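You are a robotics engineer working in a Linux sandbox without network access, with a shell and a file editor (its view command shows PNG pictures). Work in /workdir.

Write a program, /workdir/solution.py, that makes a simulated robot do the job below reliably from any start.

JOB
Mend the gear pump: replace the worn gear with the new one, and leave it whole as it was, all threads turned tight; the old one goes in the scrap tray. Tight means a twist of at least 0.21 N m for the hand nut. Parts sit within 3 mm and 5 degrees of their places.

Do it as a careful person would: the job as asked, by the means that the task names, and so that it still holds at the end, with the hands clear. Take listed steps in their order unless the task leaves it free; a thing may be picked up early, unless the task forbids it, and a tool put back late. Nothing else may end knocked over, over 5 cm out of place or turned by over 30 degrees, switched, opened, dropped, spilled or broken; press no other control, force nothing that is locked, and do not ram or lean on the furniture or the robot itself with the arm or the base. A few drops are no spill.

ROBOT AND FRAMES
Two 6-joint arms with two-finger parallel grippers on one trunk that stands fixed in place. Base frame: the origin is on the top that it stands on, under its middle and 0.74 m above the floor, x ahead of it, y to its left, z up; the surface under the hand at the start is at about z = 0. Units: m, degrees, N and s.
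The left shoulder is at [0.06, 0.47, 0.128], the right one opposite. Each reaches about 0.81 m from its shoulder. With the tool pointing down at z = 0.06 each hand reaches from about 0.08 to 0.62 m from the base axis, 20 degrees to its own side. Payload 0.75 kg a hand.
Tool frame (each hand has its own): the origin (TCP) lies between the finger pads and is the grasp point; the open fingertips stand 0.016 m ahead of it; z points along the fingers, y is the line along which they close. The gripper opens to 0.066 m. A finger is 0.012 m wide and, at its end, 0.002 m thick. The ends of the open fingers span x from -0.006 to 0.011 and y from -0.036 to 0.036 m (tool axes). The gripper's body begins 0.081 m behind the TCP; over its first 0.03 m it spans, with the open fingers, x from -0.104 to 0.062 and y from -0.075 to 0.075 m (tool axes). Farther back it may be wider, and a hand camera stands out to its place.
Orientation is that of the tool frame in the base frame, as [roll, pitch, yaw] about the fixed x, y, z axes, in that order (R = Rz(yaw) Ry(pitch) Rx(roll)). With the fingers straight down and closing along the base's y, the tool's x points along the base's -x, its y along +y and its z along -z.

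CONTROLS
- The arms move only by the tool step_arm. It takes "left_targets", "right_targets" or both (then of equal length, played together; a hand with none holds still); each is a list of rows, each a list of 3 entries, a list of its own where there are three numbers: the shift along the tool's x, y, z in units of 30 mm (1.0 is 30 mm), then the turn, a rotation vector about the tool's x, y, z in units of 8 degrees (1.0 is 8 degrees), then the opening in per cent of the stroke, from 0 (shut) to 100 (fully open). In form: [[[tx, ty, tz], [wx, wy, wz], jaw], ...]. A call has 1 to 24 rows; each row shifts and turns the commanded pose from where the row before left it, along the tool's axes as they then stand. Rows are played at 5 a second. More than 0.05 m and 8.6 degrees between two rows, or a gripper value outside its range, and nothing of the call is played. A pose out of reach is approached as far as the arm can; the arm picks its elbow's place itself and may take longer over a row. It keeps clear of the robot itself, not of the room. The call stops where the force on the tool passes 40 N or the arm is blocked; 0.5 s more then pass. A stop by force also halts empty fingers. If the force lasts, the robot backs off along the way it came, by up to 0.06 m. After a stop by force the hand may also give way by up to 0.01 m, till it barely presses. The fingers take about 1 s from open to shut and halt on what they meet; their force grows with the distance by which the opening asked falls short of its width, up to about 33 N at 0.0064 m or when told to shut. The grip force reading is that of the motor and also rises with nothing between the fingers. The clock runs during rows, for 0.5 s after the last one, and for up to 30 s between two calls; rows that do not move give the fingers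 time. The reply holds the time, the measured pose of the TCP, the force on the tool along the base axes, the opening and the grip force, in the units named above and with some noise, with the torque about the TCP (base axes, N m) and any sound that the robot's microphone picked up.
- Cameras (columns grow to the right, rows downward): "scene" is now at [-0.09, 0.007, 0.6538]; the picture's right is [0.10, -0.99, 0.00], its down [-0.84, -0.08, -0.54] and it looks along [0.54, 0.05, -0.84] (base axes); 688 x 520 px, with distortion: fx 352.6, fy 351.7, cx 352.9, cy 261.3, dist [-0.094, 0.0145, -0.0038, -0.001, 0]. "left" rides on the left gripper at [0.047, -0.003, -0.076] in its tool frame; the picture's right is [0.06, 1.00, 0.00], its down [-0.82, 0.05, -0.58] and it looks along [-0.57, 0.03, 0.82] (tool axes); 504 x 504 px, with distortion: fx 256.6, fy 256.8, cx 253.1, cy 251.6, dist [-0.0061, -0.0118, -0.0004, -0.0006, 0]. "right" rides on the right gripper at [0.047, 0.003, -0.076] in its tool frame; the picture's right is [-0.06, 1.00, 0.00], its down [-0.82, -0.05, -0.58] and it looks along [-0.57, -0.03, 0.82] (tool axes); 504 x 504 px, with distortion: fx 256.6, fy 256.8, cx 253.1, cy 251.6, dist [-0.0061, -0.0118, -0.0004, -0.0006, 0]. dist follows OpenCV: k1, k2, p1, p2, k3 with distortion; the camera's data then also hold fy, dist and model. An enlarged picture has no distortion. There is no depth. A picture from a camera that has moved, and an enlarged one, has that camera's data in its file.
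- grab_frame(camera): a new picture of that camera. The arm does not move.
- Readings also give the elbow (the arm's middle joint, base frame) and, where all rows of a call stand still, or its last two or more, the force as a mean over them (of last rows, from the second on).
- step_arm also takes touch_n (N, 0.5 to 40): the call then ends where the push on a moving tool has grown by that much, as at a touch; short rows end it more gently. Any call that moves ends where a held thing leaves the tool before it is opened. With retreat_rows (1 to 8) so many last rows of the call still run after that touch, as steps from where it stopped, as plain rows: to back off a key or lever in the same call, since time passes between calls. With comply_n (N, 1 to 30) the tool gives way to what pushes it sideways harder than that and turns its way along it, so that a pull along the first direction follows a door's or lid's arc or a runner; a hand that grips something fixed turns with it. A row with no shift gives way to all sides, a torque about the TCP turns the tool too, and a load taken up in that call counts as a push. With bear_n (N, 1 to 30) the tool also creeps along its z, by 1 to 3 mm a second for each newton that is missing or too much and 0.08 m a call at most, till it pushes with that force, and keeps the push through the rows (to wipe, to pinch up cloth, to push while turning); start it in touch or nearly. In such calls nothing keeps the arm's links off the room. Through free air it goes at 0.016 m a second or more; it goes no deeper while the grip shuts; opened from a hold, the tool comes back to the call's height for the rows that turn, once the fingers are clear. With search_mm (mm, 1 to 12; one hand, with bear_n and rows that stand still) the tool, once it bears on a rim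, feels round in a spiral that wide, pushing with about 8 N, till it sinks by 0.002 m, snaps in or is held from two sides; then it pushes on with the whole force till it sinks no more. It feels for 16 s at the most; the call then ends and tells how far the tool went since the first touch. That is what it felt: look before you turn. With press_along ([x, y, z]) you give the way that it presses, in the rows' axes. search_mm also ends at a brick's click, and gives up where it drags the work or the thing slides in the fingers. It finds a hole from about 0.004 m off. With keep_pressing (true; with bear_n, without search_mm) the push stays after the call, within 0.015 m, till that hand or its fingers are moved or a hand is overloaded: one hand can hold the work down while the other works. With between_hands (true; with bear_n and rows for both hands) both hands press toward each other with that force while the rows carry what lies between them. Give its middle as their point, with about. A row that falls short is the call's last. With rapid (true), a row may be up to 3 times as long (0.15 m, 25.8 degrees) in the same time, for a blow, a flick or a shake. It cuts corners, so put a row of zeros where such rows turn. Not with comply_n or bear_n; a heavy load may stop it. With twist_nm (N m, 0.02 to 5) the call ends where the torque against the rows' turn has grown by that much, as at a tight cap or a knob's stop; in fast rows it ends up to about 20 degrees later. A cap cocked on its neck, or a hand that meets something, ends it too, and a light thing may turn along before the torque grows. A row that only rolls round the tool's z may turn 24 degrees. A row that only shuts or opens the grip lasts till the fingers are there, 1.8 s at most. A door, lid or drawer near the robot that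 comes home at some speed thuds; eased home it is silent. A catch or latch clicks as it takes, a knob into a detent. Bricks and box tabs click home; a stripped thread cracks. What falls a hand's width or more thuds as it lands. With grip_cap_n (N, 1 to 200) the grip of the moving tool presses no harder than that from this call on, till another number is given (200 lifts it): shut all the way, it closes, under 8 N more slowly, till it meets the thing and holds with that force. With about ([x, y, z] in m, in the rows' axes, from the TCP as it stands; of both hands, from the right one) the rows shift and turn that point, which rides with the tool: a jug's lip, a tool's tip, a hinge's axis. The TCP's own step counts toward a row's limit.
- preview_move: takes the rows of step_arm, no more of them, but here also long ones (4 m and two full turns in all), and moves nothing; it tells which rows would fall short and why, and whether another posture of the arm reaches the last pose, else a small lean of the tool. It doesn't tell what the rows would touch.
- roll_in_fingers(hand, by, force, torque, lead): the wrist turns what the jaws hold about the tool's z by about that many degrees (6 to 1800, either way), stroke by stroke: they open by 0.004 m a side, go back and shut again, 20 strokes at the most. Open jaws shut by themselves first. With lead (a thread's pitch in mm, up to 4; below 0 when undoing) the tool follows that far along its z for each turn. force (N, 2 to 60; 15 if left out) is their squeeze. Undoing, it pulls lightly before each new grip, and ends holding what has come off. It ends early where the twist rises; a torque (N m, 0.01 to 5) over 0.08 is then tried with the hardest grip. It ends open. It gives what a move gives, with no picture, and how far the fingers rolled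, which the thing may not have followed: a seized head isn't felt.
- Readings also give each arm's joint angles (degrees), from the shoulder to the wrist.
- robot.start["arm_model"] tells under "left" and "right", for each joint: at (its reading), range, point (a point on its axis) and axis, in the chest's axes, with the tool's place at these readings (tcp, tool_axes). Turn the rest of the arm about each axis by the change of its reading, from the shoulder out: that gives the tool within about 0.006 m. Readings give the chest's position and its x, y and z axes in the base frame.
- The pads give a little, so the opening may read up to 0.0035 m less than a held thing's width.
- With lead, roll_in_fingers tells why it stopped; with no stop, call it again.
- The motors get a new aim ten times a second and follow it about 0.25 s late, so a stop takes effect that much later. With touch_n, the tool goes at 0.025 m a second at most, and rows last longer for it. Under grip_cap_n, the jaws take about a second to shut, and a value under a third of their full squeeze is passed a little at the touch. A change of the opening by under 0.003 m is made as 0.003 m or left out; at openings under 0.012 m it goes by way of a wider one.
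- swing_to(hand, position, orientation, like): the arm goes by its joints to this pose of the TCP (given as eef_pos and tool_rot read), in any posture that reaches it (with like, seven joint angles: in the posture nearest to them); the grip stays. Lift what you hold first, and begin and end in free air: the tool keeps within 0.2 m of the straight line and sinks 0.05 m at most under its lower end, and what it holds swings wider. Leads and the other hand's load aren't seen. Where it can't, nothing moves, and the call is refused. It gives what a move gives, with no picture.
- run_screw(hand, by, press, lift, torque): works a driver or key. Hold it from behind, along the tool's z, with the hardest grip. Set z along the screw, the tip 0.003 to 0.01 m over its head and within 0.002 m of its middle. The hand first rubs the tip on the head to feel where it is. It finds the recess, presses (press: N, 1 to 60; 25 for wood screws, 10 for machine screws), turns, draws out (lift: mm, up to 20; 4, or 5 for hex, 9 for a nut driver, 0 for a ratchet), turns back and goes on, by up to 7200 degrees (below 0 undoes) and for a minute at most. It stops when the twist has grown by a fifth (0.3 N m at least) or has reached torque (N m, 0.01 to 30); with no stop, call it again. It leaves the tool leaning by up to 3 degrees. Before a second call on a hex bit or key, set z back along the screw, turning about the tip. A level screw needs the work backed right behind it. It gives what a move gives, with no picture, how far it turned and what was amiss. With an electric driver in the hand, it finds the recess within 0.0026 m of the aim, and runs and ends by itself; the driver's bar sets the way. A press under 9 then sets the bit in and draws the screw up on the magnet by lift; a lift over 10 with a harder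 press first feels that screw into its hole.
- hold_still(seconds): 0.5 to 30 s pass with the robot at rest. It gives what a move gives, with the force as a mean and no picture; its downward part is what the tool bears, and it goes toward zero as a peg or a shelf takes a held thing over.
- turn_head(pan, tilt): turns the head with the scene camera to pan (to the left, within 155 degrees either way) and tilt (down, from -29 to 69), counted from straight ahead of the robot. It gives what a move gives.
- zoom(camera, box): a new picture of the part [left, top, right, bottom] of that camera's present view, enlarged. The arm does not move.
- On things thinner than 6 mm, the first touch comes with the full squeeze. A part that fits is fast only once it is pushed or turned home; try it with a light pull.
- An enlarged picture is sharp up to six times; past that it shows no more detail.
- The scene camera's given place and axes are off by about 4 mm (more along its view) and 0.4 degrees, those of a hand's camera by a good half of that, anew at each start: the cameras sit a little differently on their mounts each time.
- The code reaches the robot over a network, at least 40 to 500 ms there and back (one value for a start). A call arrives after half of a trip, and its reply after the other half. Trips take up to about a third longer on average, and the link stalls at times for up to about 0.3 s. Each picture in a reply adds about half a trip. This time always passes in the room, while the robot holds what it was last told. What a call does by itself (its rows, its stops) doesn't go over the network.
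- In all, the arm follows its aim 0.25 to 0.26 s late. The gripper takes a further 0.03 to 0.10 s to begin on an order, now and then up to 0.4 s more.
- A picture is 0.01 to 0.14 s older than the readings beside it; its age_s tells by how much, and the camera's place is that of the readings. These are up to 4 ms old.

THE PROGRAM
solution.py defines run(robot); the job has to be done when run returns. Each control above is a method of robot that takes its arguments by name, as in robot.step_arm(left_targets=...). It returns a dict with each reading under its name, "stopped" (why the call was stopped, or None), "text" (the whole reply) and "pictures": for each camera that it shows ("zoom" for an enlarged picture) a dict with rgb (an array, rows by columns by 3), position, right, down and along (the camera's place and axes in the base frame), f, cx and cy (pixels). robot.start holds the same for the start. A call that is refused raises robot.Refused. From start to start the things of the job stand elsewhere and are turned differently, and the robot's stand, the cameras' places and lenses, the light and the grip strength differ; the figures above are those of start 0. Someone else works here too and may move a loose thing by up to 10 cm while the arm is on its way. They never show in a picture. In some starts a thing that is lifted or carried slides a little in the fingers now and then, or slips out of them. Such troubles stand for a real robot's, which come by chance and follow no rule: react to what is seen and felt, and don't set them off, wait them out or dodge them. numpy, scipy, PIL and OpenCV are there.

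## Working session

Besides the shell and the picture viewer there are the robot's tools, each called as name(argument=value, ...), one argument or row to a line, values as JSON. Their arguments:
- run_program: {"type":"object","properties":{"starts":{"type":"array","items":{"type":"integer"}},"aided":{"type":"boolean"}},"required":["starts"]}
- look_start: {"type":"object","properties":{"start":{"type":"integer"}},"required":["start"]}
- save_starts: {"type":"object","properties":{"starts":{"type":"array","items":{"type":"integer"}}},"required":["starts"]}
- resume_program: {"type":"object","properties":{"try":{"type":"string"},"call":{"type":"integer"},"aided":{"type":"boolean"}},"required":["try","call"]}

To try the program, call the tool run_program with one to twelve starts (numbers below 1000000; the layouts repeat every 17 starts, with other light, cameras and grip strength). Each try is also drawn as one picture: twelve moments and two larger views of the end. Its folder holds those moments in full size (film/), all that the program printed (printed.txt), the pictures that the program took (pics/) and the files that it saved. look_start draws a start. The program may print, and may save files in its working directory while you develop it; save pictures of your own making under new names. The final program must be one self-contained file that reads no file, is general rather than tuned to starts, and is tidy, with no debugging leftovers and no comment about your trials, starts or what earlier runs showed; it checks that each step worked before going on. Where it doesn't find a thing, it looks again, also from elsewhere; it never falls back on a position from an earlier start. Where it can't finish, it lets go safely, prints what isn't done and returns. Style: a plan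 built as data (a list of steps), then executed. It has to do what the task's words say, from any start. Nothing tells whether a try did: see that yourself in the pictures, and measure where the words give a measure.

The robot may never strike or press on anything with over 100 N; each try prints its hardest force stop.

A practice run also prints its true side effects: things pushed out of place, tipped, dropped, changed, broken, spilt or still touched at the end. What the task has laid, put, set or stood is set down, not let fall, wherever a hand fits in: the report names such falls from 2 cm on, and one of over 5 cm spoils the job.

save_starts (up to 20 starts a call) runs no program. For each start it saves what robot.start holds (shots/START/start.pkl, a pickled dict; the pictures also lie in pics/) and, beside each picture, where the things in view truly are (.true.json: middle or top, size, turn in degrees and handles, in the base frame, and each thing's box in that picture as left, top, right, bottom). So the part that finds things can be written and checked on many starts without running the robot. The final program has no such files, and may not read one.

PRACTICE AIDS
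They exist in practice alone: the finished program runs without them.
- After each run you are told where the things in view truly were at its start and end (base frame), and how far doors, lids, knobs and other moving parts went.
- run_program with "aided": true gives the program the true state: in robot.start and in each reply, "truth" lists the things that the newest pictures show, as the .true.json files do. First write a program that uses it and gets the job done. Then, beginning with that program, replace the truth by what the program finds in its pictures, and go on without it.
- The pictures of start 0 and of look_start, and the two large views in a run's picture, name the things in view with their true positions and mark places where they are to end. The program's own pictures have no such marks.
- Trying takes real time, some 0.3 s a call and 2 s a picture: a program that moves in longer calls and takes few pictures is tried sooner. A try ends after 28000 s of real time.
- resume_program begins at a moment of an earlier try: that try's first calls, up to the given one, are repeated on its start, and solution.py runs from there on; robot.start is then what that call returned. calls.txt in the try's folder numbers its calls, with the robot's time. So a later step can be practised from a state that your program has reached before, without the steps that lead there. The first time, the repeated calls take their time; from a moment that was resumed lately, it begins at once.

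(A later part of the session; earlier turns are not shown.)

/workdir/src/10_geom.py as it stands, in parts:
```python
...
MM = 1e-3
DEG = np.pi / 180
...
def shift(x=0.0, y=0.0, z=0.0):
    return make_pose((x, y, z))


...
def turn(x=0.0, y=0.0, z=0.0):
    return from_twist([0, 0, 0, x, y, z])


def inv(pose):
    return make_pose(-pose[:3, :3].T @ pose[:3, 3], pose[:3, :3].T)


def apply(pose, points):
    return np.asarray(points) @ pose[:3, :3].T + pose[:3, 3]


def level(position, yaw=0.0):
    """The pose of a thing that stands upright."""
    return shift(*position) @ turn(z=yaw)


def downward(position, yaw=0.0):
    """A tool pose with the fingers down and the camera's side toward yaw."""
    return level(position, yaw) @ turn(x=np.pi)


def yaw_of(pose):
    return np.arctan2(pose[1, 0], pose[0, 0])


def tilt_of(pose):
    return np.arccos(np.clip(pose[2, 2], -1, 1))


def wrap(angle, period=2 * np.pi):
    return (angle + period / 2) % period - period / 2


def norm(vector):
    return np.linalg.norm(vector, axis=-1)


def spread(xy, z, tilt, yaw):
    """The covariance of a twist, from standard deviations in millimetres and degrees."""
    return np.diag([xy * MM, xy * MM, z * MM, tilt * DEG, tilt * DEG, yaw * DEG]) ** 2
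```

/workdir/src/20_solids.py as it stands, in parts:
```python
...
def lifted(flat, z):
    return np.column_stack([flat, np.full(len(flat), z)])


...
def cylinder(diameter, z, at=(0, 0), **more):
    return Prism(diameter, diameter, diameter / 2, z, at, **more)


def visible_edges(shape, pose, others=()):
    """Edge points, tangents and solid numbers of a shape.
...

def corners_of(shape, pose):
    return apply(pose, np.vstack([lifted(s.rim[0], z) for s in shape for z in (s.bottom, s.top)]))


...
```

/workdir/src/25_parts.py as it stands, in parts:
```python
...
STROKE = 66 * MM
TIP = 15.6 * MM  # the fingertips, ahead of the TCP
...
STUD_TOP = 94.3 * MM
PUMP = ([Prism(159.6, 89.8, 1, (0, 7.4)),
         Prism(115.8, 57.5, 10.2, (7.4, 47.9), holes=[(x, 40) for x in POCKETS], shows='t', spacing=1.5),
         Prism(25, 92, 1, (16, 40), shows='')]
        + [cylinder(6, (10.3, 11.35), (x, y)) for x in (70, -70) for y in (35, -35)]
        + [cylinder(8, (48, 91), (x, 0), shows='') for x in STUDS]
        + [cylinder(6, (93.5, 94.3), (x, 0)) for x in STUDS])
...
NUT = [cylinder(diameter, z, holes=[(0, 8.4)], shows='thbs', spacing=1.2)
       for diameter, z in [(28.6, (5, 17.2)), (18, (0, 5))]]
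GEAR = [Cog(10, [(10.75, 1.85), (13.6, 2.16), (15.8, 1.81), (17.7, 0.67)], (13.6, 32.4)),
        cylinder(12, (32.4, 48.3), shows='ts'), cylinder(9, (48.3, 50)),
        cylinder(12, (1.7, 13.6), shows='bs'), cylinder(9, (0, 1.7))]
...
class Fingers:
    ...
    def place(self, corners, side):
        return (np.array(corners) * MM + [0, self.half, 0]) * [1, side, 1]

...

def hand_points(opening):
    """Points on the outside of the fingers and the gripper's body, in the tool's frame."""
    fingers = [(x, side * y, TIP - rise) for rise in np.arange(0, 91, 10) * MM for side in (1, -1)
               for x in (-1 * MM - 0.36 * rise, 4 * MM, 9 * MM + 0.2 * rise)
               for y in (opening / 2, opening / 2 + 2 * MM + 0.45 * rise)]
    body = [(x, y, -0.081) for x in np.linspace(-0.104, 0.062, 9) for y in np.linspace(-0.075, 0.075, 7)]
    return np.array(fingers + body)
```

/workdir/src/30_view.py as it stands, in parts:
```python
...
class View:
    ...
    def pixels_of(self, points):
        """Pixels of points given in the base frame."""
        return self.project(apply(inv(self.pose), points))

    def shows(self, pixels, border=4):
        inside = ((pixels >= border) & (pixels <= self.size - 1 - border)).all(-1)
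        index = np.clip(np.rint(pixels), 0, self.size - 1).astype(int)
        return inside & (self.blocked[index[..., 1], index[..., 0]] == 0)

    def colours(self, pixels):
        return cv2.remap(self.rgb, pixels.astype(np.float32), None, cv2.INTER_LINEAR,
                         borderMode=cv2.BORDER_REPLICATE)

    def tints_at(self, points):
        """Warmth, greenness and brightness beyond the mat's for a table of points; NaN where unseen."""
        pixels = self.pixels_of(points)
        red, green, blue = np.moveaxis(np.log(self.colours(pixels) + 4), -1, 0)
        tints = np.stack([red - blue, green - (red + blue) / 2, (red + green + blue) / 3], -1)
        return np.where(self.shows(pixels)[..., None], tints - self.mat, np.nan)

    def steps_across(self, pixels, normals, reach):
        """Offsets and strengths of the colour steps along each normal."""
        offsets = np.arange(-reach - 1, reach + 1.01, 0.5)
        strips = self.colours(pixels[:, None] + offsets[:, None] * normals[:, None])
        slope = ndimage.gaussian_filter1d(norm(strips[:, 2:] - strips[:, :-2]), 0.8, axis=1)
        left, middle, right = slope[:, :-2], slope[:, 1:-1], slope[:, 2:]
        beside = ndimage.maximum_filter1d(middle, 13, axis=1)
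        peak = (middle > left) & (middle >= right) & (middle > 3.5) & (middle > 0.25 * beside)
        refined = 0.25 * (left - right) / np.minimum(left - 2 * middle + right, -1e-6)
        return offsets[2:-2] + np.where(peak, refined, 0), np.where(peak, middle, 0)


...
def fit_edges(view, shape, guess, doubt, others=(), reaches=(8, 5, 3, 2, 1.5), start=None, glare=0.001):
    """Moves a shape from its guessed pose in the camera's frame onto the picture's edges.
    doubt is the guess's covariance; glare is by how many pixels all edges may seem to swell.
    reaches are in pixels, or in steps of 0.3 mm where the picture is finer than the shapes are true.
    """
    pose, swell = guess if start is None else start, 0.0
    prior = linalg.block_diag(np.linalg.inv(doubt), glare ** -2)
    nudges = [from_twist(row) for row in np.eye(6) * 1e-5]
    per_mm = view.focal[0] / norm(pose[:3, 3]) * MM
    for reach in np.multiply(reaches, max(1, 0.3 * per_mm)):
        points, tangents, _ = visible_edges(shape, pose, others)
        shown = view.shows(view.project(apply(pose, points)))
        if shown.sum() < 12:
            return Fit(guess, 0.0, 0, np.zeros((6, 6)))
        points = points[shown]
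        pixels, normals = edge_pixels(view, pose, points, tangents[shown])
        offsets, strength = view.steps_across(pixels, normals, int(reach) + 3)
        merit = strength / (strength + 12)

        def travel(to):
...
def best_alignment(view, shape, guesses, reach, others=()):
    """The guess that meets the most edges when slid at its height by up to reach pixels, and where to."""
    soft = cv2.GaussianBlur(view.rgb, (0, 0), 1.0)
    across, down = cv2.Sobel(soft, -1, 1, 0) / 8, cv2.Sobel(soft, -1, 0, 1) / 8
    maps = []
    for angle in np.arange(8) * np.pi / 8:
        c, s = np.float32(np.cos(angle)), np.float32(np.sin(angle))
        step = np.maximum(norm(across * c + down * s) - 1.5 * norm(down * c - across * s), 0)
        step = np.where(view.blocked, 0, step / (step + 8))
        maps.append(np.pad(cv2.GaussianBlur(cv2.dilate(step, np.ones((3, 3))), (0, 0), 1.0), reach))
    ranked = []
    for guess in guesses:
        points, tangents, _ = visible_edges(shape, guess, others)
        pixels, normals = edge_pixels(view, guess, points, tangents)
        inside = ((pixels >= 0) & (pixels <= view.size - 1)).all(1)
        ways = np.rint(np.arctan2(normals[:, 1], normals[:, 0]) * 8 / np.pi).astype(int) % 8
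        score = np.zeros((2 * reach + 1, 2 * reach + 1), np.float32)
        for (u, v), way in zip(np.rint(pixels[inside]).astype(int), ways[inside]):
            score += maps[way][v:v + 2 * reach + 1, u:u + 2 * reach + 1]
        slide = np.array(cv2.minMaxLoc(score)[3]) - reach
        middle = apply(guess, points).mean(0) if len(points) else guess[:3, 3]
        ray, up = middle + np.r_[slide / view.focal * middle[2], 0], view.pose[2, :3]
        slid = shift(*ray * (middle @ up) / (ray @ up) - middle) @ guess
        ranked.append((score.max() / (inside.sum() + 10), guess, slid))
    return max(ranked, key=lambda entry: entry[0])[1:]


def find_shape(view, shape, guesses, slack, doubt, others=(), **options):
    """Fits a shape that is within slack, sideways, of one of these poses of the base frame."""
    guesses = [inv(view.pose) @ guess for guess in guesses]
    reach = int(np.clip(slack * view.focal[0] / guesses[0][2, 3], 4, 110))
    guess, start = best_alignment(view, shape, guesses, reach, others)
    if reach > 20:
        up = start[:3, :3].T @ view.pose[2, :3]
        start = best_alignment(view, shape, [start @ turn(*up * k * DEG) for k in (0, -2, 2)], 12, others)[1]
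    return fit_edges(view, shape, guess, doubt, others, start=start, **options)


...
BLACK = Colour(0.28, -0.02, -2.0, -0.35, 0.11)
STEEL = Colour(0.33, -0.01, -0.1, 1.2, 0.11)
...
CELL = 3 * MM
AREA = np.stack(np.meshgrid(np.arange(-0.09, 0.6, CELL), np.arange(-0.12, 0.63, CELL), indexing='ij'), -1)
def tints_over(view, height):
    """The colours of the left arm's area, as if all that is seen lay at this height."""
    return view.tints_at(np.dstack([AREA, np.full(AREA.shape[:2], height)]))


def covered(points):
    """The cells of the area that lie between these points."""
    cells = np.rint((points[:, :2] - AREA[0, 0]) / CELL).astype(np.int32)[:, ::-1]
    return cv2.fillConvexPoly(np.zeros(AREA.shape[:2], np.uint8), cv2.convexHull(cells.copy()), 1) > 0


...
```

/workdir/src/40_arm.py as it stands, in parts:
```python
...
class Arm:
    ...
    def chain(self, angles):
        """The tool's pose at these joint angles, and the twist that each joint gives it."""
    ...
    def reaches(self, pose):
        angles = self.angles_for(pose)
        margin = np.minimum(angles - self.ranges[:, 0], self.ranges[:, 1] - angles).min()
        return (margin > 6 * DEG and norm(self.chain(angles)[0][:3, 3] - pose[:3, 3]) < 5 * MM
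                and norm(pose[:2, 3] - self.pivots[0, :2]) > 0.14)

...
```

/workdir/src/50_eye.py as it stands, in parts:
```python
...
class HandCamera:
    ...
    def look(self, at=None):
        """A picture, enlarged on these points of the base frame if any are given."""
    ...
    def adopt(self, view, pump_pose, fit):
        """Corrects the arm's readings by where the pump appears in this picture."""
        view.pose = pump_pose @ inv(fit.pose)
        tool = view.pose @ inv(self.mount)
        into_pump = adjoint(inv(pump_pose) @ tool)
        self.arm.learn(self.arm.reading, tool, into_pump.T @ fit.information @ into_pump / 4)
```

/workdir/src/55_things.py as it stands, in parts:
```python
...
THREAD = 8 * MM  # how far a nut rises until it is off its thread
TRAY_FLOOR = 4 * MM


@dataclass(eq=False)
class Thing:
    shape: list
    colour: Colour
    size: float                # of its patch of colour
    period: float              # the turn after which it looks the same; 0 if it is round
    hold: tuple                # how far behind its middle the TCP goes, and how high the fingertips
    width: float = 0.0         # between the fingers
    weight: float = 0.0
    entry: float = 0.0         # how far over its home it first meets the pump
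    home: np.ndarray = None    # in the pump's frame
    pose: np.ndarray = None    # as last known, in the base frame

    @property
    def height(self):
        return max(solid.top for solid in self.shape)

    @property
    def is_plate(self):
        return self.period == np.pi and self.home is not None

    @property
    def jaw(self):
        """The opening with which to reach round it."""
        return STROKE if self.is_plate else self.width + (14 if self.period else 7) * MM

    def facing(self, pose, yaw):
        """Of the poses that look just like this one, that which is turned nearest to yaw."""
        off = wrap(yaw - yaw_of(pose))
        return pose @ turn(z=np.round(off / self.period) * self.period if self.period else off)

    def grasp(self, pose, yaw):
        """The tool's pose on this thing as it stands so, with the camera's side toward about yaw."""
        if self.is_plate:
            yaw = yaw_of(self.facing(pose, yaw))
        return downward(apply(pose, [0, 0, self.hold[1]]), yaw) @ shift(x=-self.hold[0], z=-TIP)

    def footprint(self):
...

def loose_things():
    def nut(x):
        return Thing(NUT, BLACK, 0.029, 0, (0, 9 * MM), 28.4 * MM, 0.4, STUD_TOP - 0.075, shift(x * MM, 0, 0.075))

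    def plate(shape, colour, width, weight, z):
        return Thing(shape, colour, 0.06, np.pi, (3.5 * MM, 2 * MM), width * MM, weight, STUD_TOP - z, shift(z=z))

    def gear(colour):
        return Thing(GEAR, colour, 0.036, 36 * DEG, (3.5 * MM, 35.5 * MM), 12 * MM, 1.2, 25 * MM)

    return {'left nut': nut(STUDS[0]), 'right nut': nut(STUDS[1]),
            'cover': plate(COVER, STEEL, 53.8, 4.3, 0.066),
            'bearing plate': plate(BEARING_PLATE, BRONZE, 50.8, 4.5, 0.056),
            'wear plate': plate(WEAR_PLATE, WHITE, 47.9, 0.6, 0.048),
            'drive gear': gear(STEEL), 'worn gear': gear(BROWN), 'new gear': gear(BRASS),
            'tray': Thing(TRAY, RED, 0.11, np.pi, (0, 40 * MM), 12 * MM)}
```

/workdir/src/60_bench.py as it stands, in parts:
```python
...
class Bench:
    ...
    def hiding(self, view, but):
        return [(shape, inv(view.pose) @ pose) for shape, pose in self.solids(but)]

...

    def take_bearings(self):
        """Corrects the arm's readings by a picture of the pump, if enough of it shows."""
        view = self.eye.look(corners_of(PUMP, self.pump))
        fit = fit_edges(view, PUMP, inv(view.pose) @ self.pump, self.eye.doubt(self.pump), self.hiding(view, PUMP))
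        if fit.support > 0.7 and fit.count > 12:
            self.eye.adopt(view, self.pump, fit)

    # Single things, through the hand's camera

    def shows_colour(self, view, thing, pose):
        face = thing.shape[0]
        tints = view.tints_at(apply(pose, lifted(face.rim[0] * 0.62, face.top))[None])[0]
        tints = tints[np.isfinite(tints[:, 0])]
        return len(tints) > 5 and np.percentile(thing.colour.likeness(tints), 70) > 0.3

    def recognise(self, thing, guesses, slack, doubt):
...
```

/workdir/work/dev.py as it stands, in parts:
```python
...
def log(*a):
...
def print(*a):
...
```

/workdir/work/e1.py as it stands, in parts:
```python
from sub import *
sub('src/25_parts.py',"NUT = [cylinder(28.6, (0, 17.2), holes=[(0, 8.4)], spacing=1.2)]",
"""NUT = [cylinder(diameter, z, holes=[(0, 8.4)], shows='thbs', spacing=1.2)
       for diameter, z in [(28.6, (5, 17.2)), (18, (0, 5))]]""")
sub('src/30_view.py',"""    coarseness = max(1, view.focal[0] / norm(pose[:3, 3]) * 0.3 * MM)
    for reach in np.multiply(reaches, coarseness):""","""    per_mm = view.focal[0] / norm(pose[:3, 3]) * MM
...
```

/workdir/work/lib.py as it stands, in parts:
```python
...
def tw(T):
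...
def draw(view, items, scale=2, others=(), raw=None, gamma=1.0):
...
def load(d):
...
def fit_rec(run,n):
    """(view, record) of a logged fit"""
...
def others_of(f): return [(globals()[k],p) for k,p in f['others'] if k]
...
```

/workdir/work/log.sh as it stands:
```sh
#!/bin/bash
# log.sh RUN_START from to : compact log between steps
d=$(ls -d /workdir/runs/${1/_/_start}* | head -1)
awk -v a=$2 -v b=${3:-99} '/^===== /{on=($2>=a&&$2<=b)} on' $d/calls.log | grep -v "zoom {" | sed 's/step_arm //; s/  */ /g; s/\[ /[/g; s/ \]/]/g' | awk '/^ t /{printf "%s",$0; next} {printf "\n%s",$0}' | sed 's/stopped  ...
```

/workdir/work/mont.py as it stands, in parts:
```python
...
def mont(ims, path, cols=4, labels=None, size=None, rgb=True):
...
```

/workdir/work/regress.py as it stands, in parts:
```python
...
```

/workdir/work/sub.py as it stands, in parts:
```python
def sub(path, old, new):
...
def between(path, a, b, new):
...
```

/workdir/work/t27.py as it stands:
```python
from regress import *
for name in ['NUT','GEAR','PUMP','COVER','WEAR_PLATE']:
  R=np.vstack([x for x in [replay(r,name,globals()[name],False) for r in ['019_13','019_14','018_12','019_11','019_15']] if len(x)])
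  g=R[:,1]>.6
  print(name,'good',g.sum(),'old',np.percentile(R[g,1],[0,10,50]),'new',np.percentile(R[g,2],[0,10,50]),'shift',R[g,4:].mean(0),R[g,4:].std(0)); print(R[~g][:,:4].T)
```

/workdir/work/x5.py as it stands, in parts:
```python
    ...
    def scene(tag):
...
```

```bash
cd /workdir; work/log.sh 019_11 2 2 | head -22; cat > work/t28.py <<'E'
from regress import *
v,f=fit_rec('019_11',11)
for slack in (6,10,15):
    fit=find_shape(v,PUMP,[f['pump']],slack*MM,f['doubt']+spread(5,3,1,1),others_of(f)); print(fit.support,fit.count,tw(inv(f['guess'])@fit.pose))
print(np.sqrt(np.diag(f['doubt']))/np.r_[[MM]*3,[DEG]*3])
mont([draw(v,[(PUMP,f['guess']),(PUMP,fit.pose)],2,others_of(f),v.raw,.55)],'work/a.png',1)
E
work/py work/t28.py
```

```text
===== 2 take off the right nut
 > take
 > locate
 > travel
47 rows 12 d [-149.16 46.09 -91.48] w [-1.95 0.1 12.37] jaw 35.4 t 97.1 (253) F [-6.4 10.7 -5.3] M [-0.31 -0.14 -0.04] open 35.0 grip 0.1 q5 -54.2 tip [-42.97 2.3 136.58] yaw -15.1 tilt [-0.34 -0.15]
 fit 11 PUMP sup 0.45 n 51 [1.03 2.02 0.35] yaw -0.0 tilt [-0.17 -0.14] off [1.03 2.02 0.35 0.14 -0.17 -0.04]
 fit 12 NUT sup 0.72 n 63 [-45.25 -2.66 75.03] yaw -0.1 tilt [1.48 -4.31] off [0.75 -2.66 0.03 4.31 1.49 -0.16]
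 recognise right nut False
 TRUE hand nut [114. 14. 9.] yaw -258.0 tilt 0 [0.0, 0.017]
 TRUE hand nut [-46. -0. 84.] yaw -180.0 tilt 0 [0.075, 0.092]
 fit 13 NUT sup 0.65 n 57 [-45.46 -2.17 73.95] yaw 0.9 tilt [1.44 -5.52] off [0.54 -2.17 -1.05 5.53 1.4 0.85]
 recognise right nut False
 TRUE hand nut [114. 14. 9.] yaw -258.0 tilt 0 [0.0, 0.017]
 TRUE hand nut [-46. -0. 84.] yaw -180.0 tilt 0 [0.075, 0.092]
 > inspect
 > travel
52 rows 13 d [59.89 -148.44 76.3] w [2.36 -2.24 46.48] jaw 35.4 t 101.3 (262) F [0.6 -1.5 6.5] M [0.07 0.27 0.05] open 35.0 grip 0.1 q5 -126.3 tip [112.34 10.14 74.49] yaw -60.2 tilt [-0.28 -0.84]
 fit 14 NUT sup 0.99 n 94 [111.33 16.49 -0.15] yaw 1.2 tilt [0.36 -0.54] off [-1.61 3.94 -0.15 0.55 0.36 1.18]
 recognise right nut True
 TRUE hand nut [114. 14. 9.] yaw -258.0 tilt 0 [0.0, 0.017]
 TRUE hand nut [-46. -0. 84.] yaw -180.0 tilt 0 [0.075, 0.092]
0.5692307692307692 74 [ 1.38 -3.95  0.4   0.1   0.06 -0.09]
0.5692307692307692 74 [ 1.38 -3.95  0.4   0.1   0.06 -0.09]
0.5692307692307692 74 [ 1.38 -3.95  0.4   0.1   0.06 -0.09]
[3.09 3.   2.31 0.49 0.53 0.52]
```

View /workdir/work/a.png

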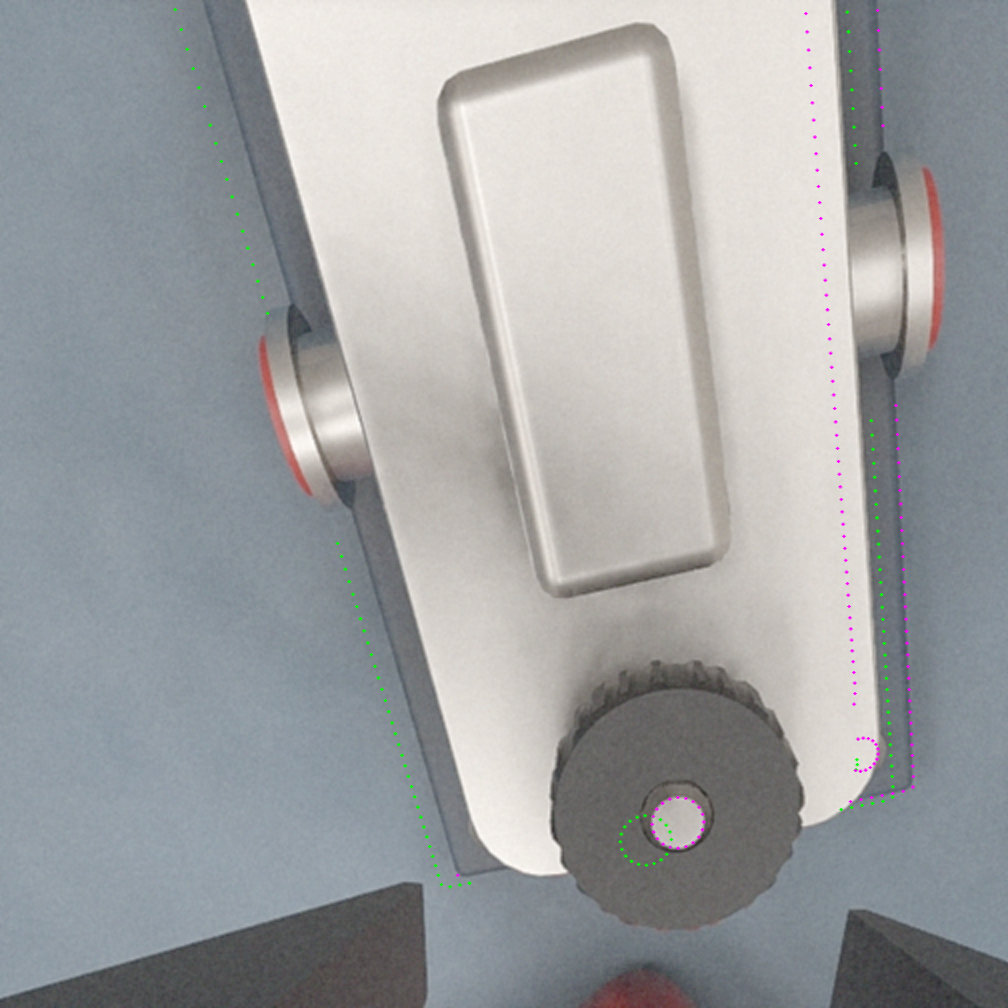

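```bash
cd /workdir; cat > work/e2.py <<'E'
from sub import *
sub('src/20_solids.py','''def corners_of(shape, pose):''','''def carried(things, motion):
    return [(shape, motion @ pose) for shape, pose in things]


def corners_of(shape, pose):''')
sub('src/30_view.py',"points, tangents, _ = visible_edges(shape, pose, others)\n        shown","points, tangents, _ = visible_edges(shape, pose, carried(others, pose @ inv(guess)))\n        shown")
sub('src/30_view.py',"""        start = best_alignment(view, shape, [start @ turn(*up * k * DEG) for k in (0, -2, 2)], 12, others)[1]""",
"""        turns = [start @ turn(*up * k * DEG) for k in (0, -2, 2)]
        start = best_alignment(view, shape, turns, 12, carried(others, start @ inv(guess)))[1]""")
between('src/60_bench.py','    def take_bearings(self):','    # Single things','''    def take_bearings(self):
        """Corrects the arm's readings by a picture of the pump, if enough of it shows."""
        view = self.eye.look(corners_of(PUMP, self.pump))
        doubt, others = self.eye.doubt(self.pump), self.hiding(view, PUMP)
        fit = fit_edges(view, PUMP, inv(view.pose) @ self.pump, doubt, others)
        if fit.support < 0.75:
            fit = find_shape(view, PUMP, [self.pump], 10 * MM, 4 * doubt, others)
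        if fit.support > 0.75 and fit.count > 12:
            self.eye.adopt(view, self.pump, fit)

''')
E
cat work/sub.py; work/py work/e2.py; work/py work/t28.py; work/py work/t27.py
```

```text
def sub(path, old, new):
    s=open(path).read(); assert s.count(old)==1,(path,old,s.count(old)); open(path,'w').write(s.replace(old,new))
def between(path, a, b, new):
    s=open(path).read(); i=s.index(a); j=s.index(b,i+1) if b else len(s); open(path,'w').write(s[:i]+new+s[j:])
1.0 115 [ 1.45 -3.94  0.59  0.13  0.06 -0.14]
1.0 115 [ 1.45 -3.94  0.59  0.13  0.06 -0.14]
1.0 115 [ 1.45 -3.94  0.59  0.13  0.06 -0.14]
[3.09 3.   2.31 0.49 0.53 0.52]
NUT good 107 old [0.65 0.76 0.88] new [0.77 0.82 0.9 ] shift [ 0.22 -0.04  0.28 -0.03 -0.24 -0.04] [0.28 0.14 0.42 0.36 0.67 0.45]
[]
GEAR good 48 old [0.85 0.91 0.98] new [0.94 0.96 0.99] shift [-0.03 -0.    0.02  0.    0.09 -0.01] [0.11 0.03 0.15 0.04 0.12 0.02]
[[ 48.    52.    53.    54.    55.    56.    57.    58.    59.    60.  ]
 [  0.27   0.29   0.15   0.12   0.34   0.22   0.18   0.28   0.19   0.13]
 [  0.36   0.44   0.24   0.18   0.45   0.28   0.17   0.47   0.27   0.18]
 [ 87.   111.    60.    44.   113.    70.    42.   118.    68.    46.  ]]
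PUMP good 124 old [0.79 0.88 0.98] new [0.79 0.89 0.98] shift [-0.    0.   -0.08 -0.01  0.   -0.  ] [0.16 0.12 0.55 0.09 0.02 0.02]
[[92.   11.  ]
 [ 0.35  0.45]
 [ 0.33  0.43]
 [ 7.   52.  ]]
COVER good 42 old [0.9  0.92 0.97] new [0.92 0.94 1.  ] shift [-0.  0.  0. -0. -0.  0.] [0.   0.   0.02 0.01 0.01 0.  ]
[[ 20.    25.  ]
 [  0.35   0.37]
 [  0.45   0.44]
 [118.   116.  ]]
WEAR_PLATE good 36 old [0.82 0.88 0.98] new [0.87 0.92 1.  ] shift [ 0.    0.    0.01  0.   -0.   -0.  ] [0.   0.   0.02 0.01 0.01 0.  ]
[]
```

```bash
cd /workdir; ls shots | tr '\n' ' '; ls shots/3 shots/3/pics; work/py -c "
import json,glob
for s in (3,8):
  for f in glob.glob('shots/%d/pics/*scene.true.json'%s):
    d=json.load(open(f)); d=d if isinstance(d,list) else d.get('things',d)
    for t in d: print(s,t['name'],t.get('centre',t.get('top')),t.get('size'))
import pickle,numpy as np
st=pickle.load(open('shots/3/start.pkl','rb')); print(st['arm_model']['left']['range'])
"
```

```text
0 1 10 11 12 13 14 15 16 2 3 4 5 6 7 8 9 shots/3:
pics
start.pkl

shots/3/pics:
000_left.json
000_left.png
000_left.true.json
000_right.json
000_right.png
000_right.true.json
000_scene.json
000_scene.png
000_scene.true.json
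3 new gear [0.355, 0.317, 0.025] [0.036, 0.034, 0.05]
3 wear plate [0.26, 0.272, 0.052] [0.114, 0.048, 0.008]
3 bearing plate [0.26, 0.272, 0.061] [0.114, 0.051, 0.01]
3 pump cover [0.26, 0.272, 0.077] [0.114, 0.054, 0.021]
3 hand nut [0.26, 0.318, 0.084] [0.03, 0.03, 0.017]
3 hand nut [0.26, 0.226, 0.084] [0.03, 0.03, 0.017]
3 scrap tray [0.357, 0.085, 0.004] [0.124, 0.104]
3 stirrer gland [0.262, -0.669, 0.077] [0.026, 0.026, 0.046]
3 stem thermometer [0.2, -0.669, 0.049] [0.034, 0.034, 0.09]
3 leaflet [0.539, -0.308, 0.133] [0.42, 0.193, 0.265]
3 leaflet [0.556, 0.274, 0.133] [0.42, 0.193, 0.265]
8 new gear [0.369, 0.367, 0.025] [0.036, 0.034, 0.05]
8 wear plate [0.26, 0.272, 0.052] [0.114, 0.048, 0.008]
8 bearing plate [0.26, 0.272, 0.061] [0.114, 0.051, 0.01]
8 pump cover [0.26, 0.272, 0.077] [0.114, 0.054, 0.021]
8 hand nut [0.26, 0.318, 0.084] [0.03, 0.03, 0.017]
8 hand nut [0.26, 0.226, 0.084] [0.03, 0.03, 0.017]
8 scrap tray [0.174, 0.094, 0.004] [0.124, 0.104]
8 stirrer gland [0.262, -0.669, 0.077] [0.026, 0.026, 0.046]
8 leaflet [0.574, 0.209, 0.133] [0.42, 0.193, 0.265]
8 stem thermometer [0.2, -0.669, 0.049] [0.034, 0.034, 0.09]
8 leaflet [0.539, -0.308, 0.133] [0.42, 0.193, 0.265]
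8 scrap tray [0.174, 0.094, 0.018] [0.13, 0.11, 0.035]
[[-175.0, 175.0], [-104.0, 70.0], [0.0, 0.0], [2.0, 178.0], [-175.0, 175.0], [-105.0, 126.0], [-175.0, 175.0]]
```

View /workdir/runs/019_start13/film.png

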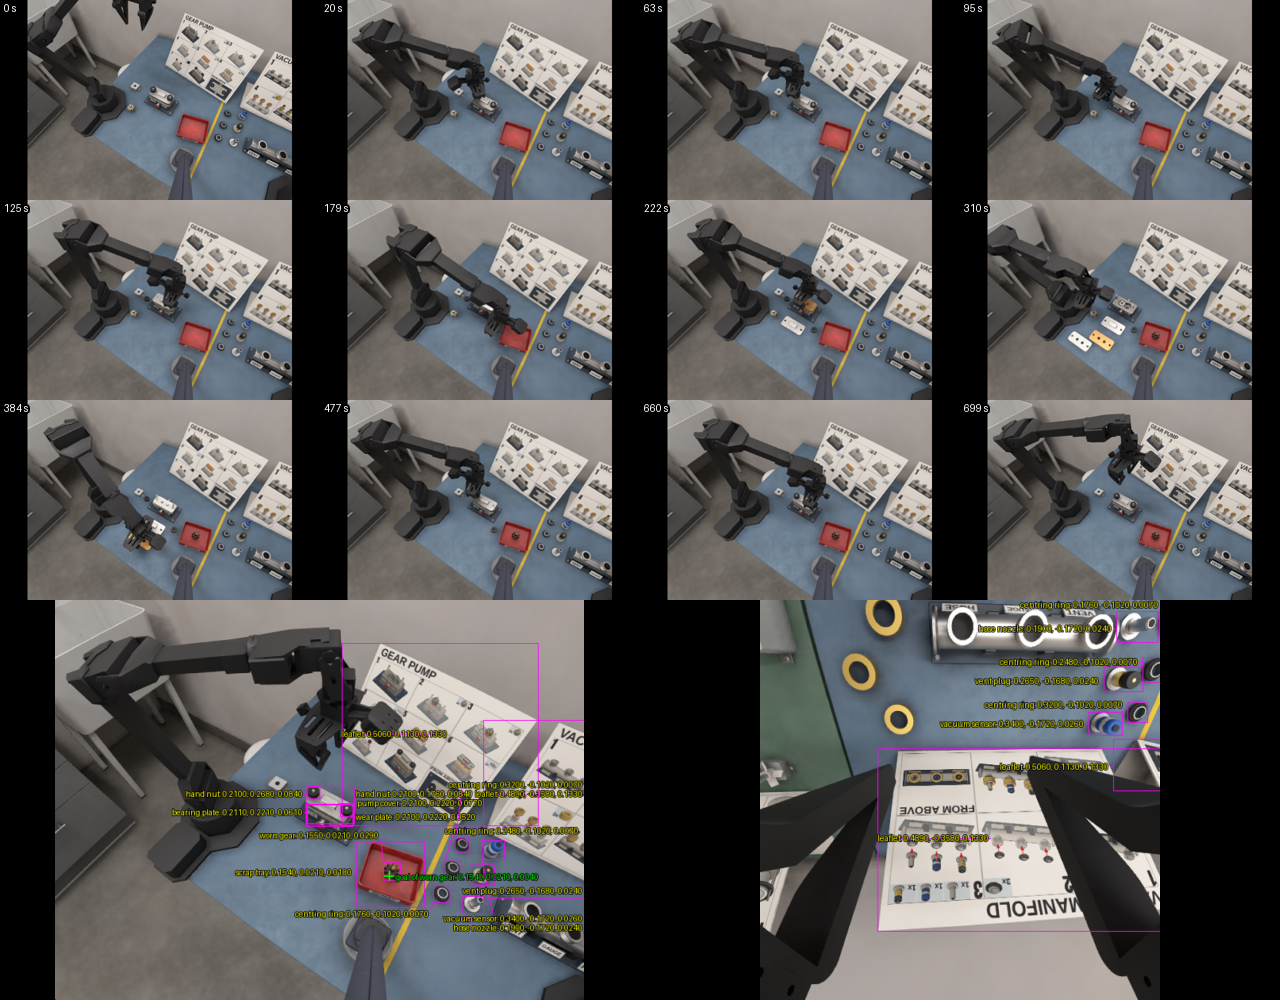

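```bash
cd /workdir; cp -r src work/src_019; cat > work/e3.py <<'E'
from sub import *
# ---- parts
between('src/25_parts.py','def hand_points(opening):',None,'''HAND_BODY = np.array([(x, y, z) for x in np.linspace(-0.104, 0.062, 9) for y in np.linspace(-0.075, 0.075, 7)
                      for z in (-0.081, -0.111)]
                     + [(0.05 * np.cos(n), 0.05 * np.sin(n), z) for n in range(6) for z in (-0.17, -0.23)])


def finger_points(opening):
    """Points on the outside of the fingers, in the tool's frame."""
    return np.array([(x, side * y, TIP - rise) for rise in np.arange(0, 91, 10) * MM for side in (1, -1)
                     for x in (-1 * MM - 0.36 * rise, 4 * MM, 9 * MM + 0.2 * rise)
                     for y in (opening / 2, opening / 2 + 2 * MM + 0.45 * rise)])
''')
# ---- view
between('src/30_view.py','    def tints_at(self, points):','    def steps_across','''    def tints(self, pixels):
        """Warmth, greenness and brightness beyond the mat's for a table of pixels; NaN where unseen."""
        red, green, blue = np.moveaxis(np.log(self.colours(pixels) + 4), -1, 0)
        tints = np.stack([red - blue, green - (red + blue) / 2, (red + green + blue) / 3], -1)
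        return np.where(self.shows(pixels)[..., None], tints - self.mat, np.nan)

    def slid(self, point, pixels):
        """The level shift that moves a point of the camera's frame by so many pixels."""
        ray, up = point + np.r_[pixels / self.focal * point[2], 0], self.pose[2, :3]
        return shift(*ray * (point @ up) / (ray @ up) - point)

''')
sub('src/30_view.py','''        ray, up = middle + np.r_[slide / view.focal * middle[2], 0], view.pose[2, :3]
        slid = shift(*ray * (middle @ up) / (ray @ up) - middle) @ guess
        ranked.append((score.max() / (inside.sum() + 10), guess, slid))''',
'''        ranked.append((score.max() / (inside.sum() + 10), guess, view.slid(middle, slide) @ guess))''')
sub('src/30_view.py','''    return view.tints_at(np.dstack([AREA, np.full(AREA.shape[:2], height)]))


def covered(points):
    """The cells of the area that lie between these points."""
    cells = np.rint((points[:, :2] - AREA[0, 0]) / CELL).astype(np.int32)[:, ::-1]
    return cv2.fillConvexPoly(np.zeros(AREA.shape[:2], np.uint8), cv2.convexHull(cells.copy()), 1) > 0
''','''    return view.tints(view.pixels_of(np.dstack([AREA, np.full(AREA.shape[:2], height)])))


def filled(size, corners):
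    """A table that is true between these corners, given by column and row."""
    hull = cv2.convexHull(np.ascontiguousarray(np.rint(corners * 16), np.int32))
    return cv2.fillConvexPoly(np.zeros(size, np.uint8), hull, 1, shift=4) > 0


def covered(points):
    """The cells of the area that lie between these points."""
    return filled(AREA.shape[:2], ((points[:, :2] - AREA[0, 0]) / CELL)[:, ::-1])
''')
open('src/30_view.py','a').write('''

def best_outlines(view, shape, colour, guesses, count):
    """So many guesses, each leaning another way, slid to where their outline best covers the colour.

    The shape's first solid has that colour; the others may be of steel.
    """
    step, reach = 3, 12
    tints = view.tints(np.dstack(np.meshgrid(*(np.arange(0, size, step) for size in view.size))))
    own = colour.likeness(tints)
    gains = [np.pad((np.minimum(likeness, 0.4) - 0.2) * np.isfinite(tints[..., 0]), reach).astype(np.float32)
             for likeness in (own, np.maximum(own, STEEL.likeness(tints)))]
    ranked = []
    for guess in guesses:
        body, *more = (filled(own.shape, view.pixels_of(corners_of([solid], guess)) / step) for solid in shape)
        masks = body, np.any([body] + more, 0) & ~body
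        score = sum(cv2.matchTemplate(gain, mask.astype(np.float32), cv2.TM_CCORR) for gain, mask in zip(gains, masks))
        slide = (np.array(cv2.minMaxLoc(score)[3]) - reach) * step
        seen = inv(view.pose) @ guess
        ranked.append((score.max(), view.pose @ view.slid(seen[:3, 3], slide) @ seen))
    best = []
    for _, pose in sorted(ranked, key=lambda entry: -entry[0]):
        if all(tilt_of(inv(pose) @ other) > 22 * DEG for other in best):
            best.append(pose)
    return best[:count]
''')
# ---- arm
sub('src/40_arm.py','''        return (margin > 6 * DEG and norm(self.chain(angles)[0][:3, 3] - pose[:3, 3]) < 5 * MM
                and norm(pose[:2, 3] - self.pivots[0, :2]) > 0.14)''','''        easy_wrist = abs(angles[3]) < 70 * DEG and angles[4] > 25 * DEG
        return (margin > 6 * DEG and easy_wrist and norm(pose[:2, 3] - self.pivots[0, :2]) > 0.14
                and norm(self.chain(angles)[0][:3, 3] - pose[:3, 3]) < 5 * MM)''')
# ---- things
between('src/55_things.py','TRAY_FLOOR = 4 * MM','def loose_things():','''TRAY_FLOOR = 4 * MM
LYING = 25 * DEG  # a nut or gear that leans more has fallen over


@dataclass(eq=False)
class Thing:
    shape: list
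    colour: Colour
    size: float              # of its patch of colour
    period: float            # the turn after which it looks the same; 0 if it is round
    hold: tuple              # how far behind its middle the TCP goes, and how high the fingertips
    width: float = 0.0       # between the fingers
    weight: float = 0.0
    entry: float = 0.0       # how far over its home it first meets the pump
    rests: tuple = (0,)      # the tilts, in degrees, at which it can be let go
    home: np.ndarray = None  # in the pump's frame
    pose: np.ndarray = None  # as last known, in the base frame
    fallen: bool = False     # when it was last found; it is then taken across its body

    @property
    def height(self):
        return max(solid.top for solid in self.shape)

    @property
    def middle(self):
        """The height of the middle of its body."""
        return (self.shape[0].bottom + self.shape[0].top) / 2

    @property
    def is_plate(self):
        return self.period == np.pi and self.home is not None

    @property
    def span(self):
        """The opening at which the fingers hold it."""
        return 2 * self.shape[0].corner - MM if self.fallen else self.width

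    @property
    def jaw(self):
        """The opening with which to reach round it."""
        return STROKE if self.is_plate else self.span + (14 if self.period or self.fallen else 7) * MM

    def lies_over(self, pose):
        return len(self.rests) > 1 and tilt_of(pose) > LYING

    def resting(self, place, azimuth=0.0, tilt=0.0, spin=0.0):
        """Its pose on a floor at this place, with its top leaning toward azimuth."""
        pose = turn(z=azimuth) @ turn(y=tilt) @ turn(z=spin) @ shift(z=-self.middle)
        return shift(*place) @ shift(z=-corners_of(self.shape, pose)[:, 2].min()) @ pose

    def restings(self, place):
        """All the ways in which it may have come to lie at this place."""
        tilts = np.arange(0, self.rests[-1] + 2 * LYING / DEG, 15) * DEG
        return [self.resting(place, azimuth, tilt) for tilt in tilts for azimuth in np.arange(0, 360, 10) * DEG]

    def turned(self, pose):
        """This pose at all turns that look different."""
        return [pose @ turn(z=yaw - self.period / 2) for yaw in np.arange(0, self.period or DEG, 4.5 * DEG)]

    def facing(self, pose, yaw):
        """Of the poses that look just like this one, that which is turned nearest to yaw."""
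        off = wrap(yaw - yaw_of(pose))
        return pose @ turn(z=np.round(off / self.period) * self.period if self.period else off)

    def grasp(self, pose, yaw):
        """The tool's pose on this thing as it stands so, with the camera's side toward about yaw."""
        if self.is_plate:
            yaw = yaw_of(self.facing(pose, yaw))
        return downward(apply(pose, [0, 0, self.hold[1]]), yaw) @ shift(x=-self.hold[0], z=-TIP)

    def grasps(self, pose):
        """The tool's poses on it. Where it lies over, the tool leans the same way, so as to turn it up."""
        yaws = np.arange(0, 360, 15) * DEG
        if not self.lies_over(pose):
            return [self.grasp(pose, yaw) for yaw in yaws]
        middle, floor = apply(pose, [0, 0, self.middle]), corners_of(self.shape, pose)[:, 2].min()
        tools = []
        for azimuth in yaws if tilt_of(pose) > 165 * DEG else [np.arctan2(pose[1, 2], pose[0, 2])]:
            for yaw, most in [(0, 50 * DEG), (np.pi, 40 * DEG)]:
                for lean in np.linspace(0, most * min(tilt_of(pose) / (90 * DEG), 1), 6):
                    tool = level(middle, azimuth) @ turn(y=lean) @ downward((0, 0, TIP - 7 * MM), yaw) @ shift(x=-4 * MM)
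                    tips = apply(tool, finger_points(self.jaw))[:, 2].min()
                    tools.append(shift(z=max(floor + 3 * MM - tips, 0)) @ tool)
        return tools

    def footprint(self):
        """Points under it and under the open fingers round it, in its own frame."""
        if self.fallen:
            return np.vstack([lifted(cylinder(size, (0, 0)).rim[0][::4], 0) for size in (30, 60, 90)])
        rim = lifted(self.shape[0].rim[0][::4], 0)
        fingers = [(x, side * (self.jaw / 2 + 9 * MM), 0) for x in (-8 * MM, 8 * MM) for side in (1, -1)]
        return np.vstack([rim, rim * [1, 0, 1], fingers])


''')
between('src/55_things.py','    def nut(x):',"    return {'left nut'",'''    def nut(x):
        return Thing(NUT, BLACK, 0.029, 0, (0, 9 * MM), 28.4 * MM, 0.4, STUD_TOP - 0.075,
                     rests=(0, 18, 90, 106, 135), home=shift(x * MM, 0, 0.075))

    def plate(shape, colour, width, weight, z):
        return Thing(shape, colour, 0.06, np.pi, (3.5 * MM, 2 * MM), width * MM, weight, STUD_TOP - z, home=shift(z=z))

    def gear(colour):
        return Thing(GEAR, colour, 0.036, 36 * DEG, (3.5 * MM, 35.5 * MM), 12 * MM, 1.2, 25 * MM, rests=(0, 50, 90))

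''')
E
work/py work/e3.py
```

```text
(no output)
```

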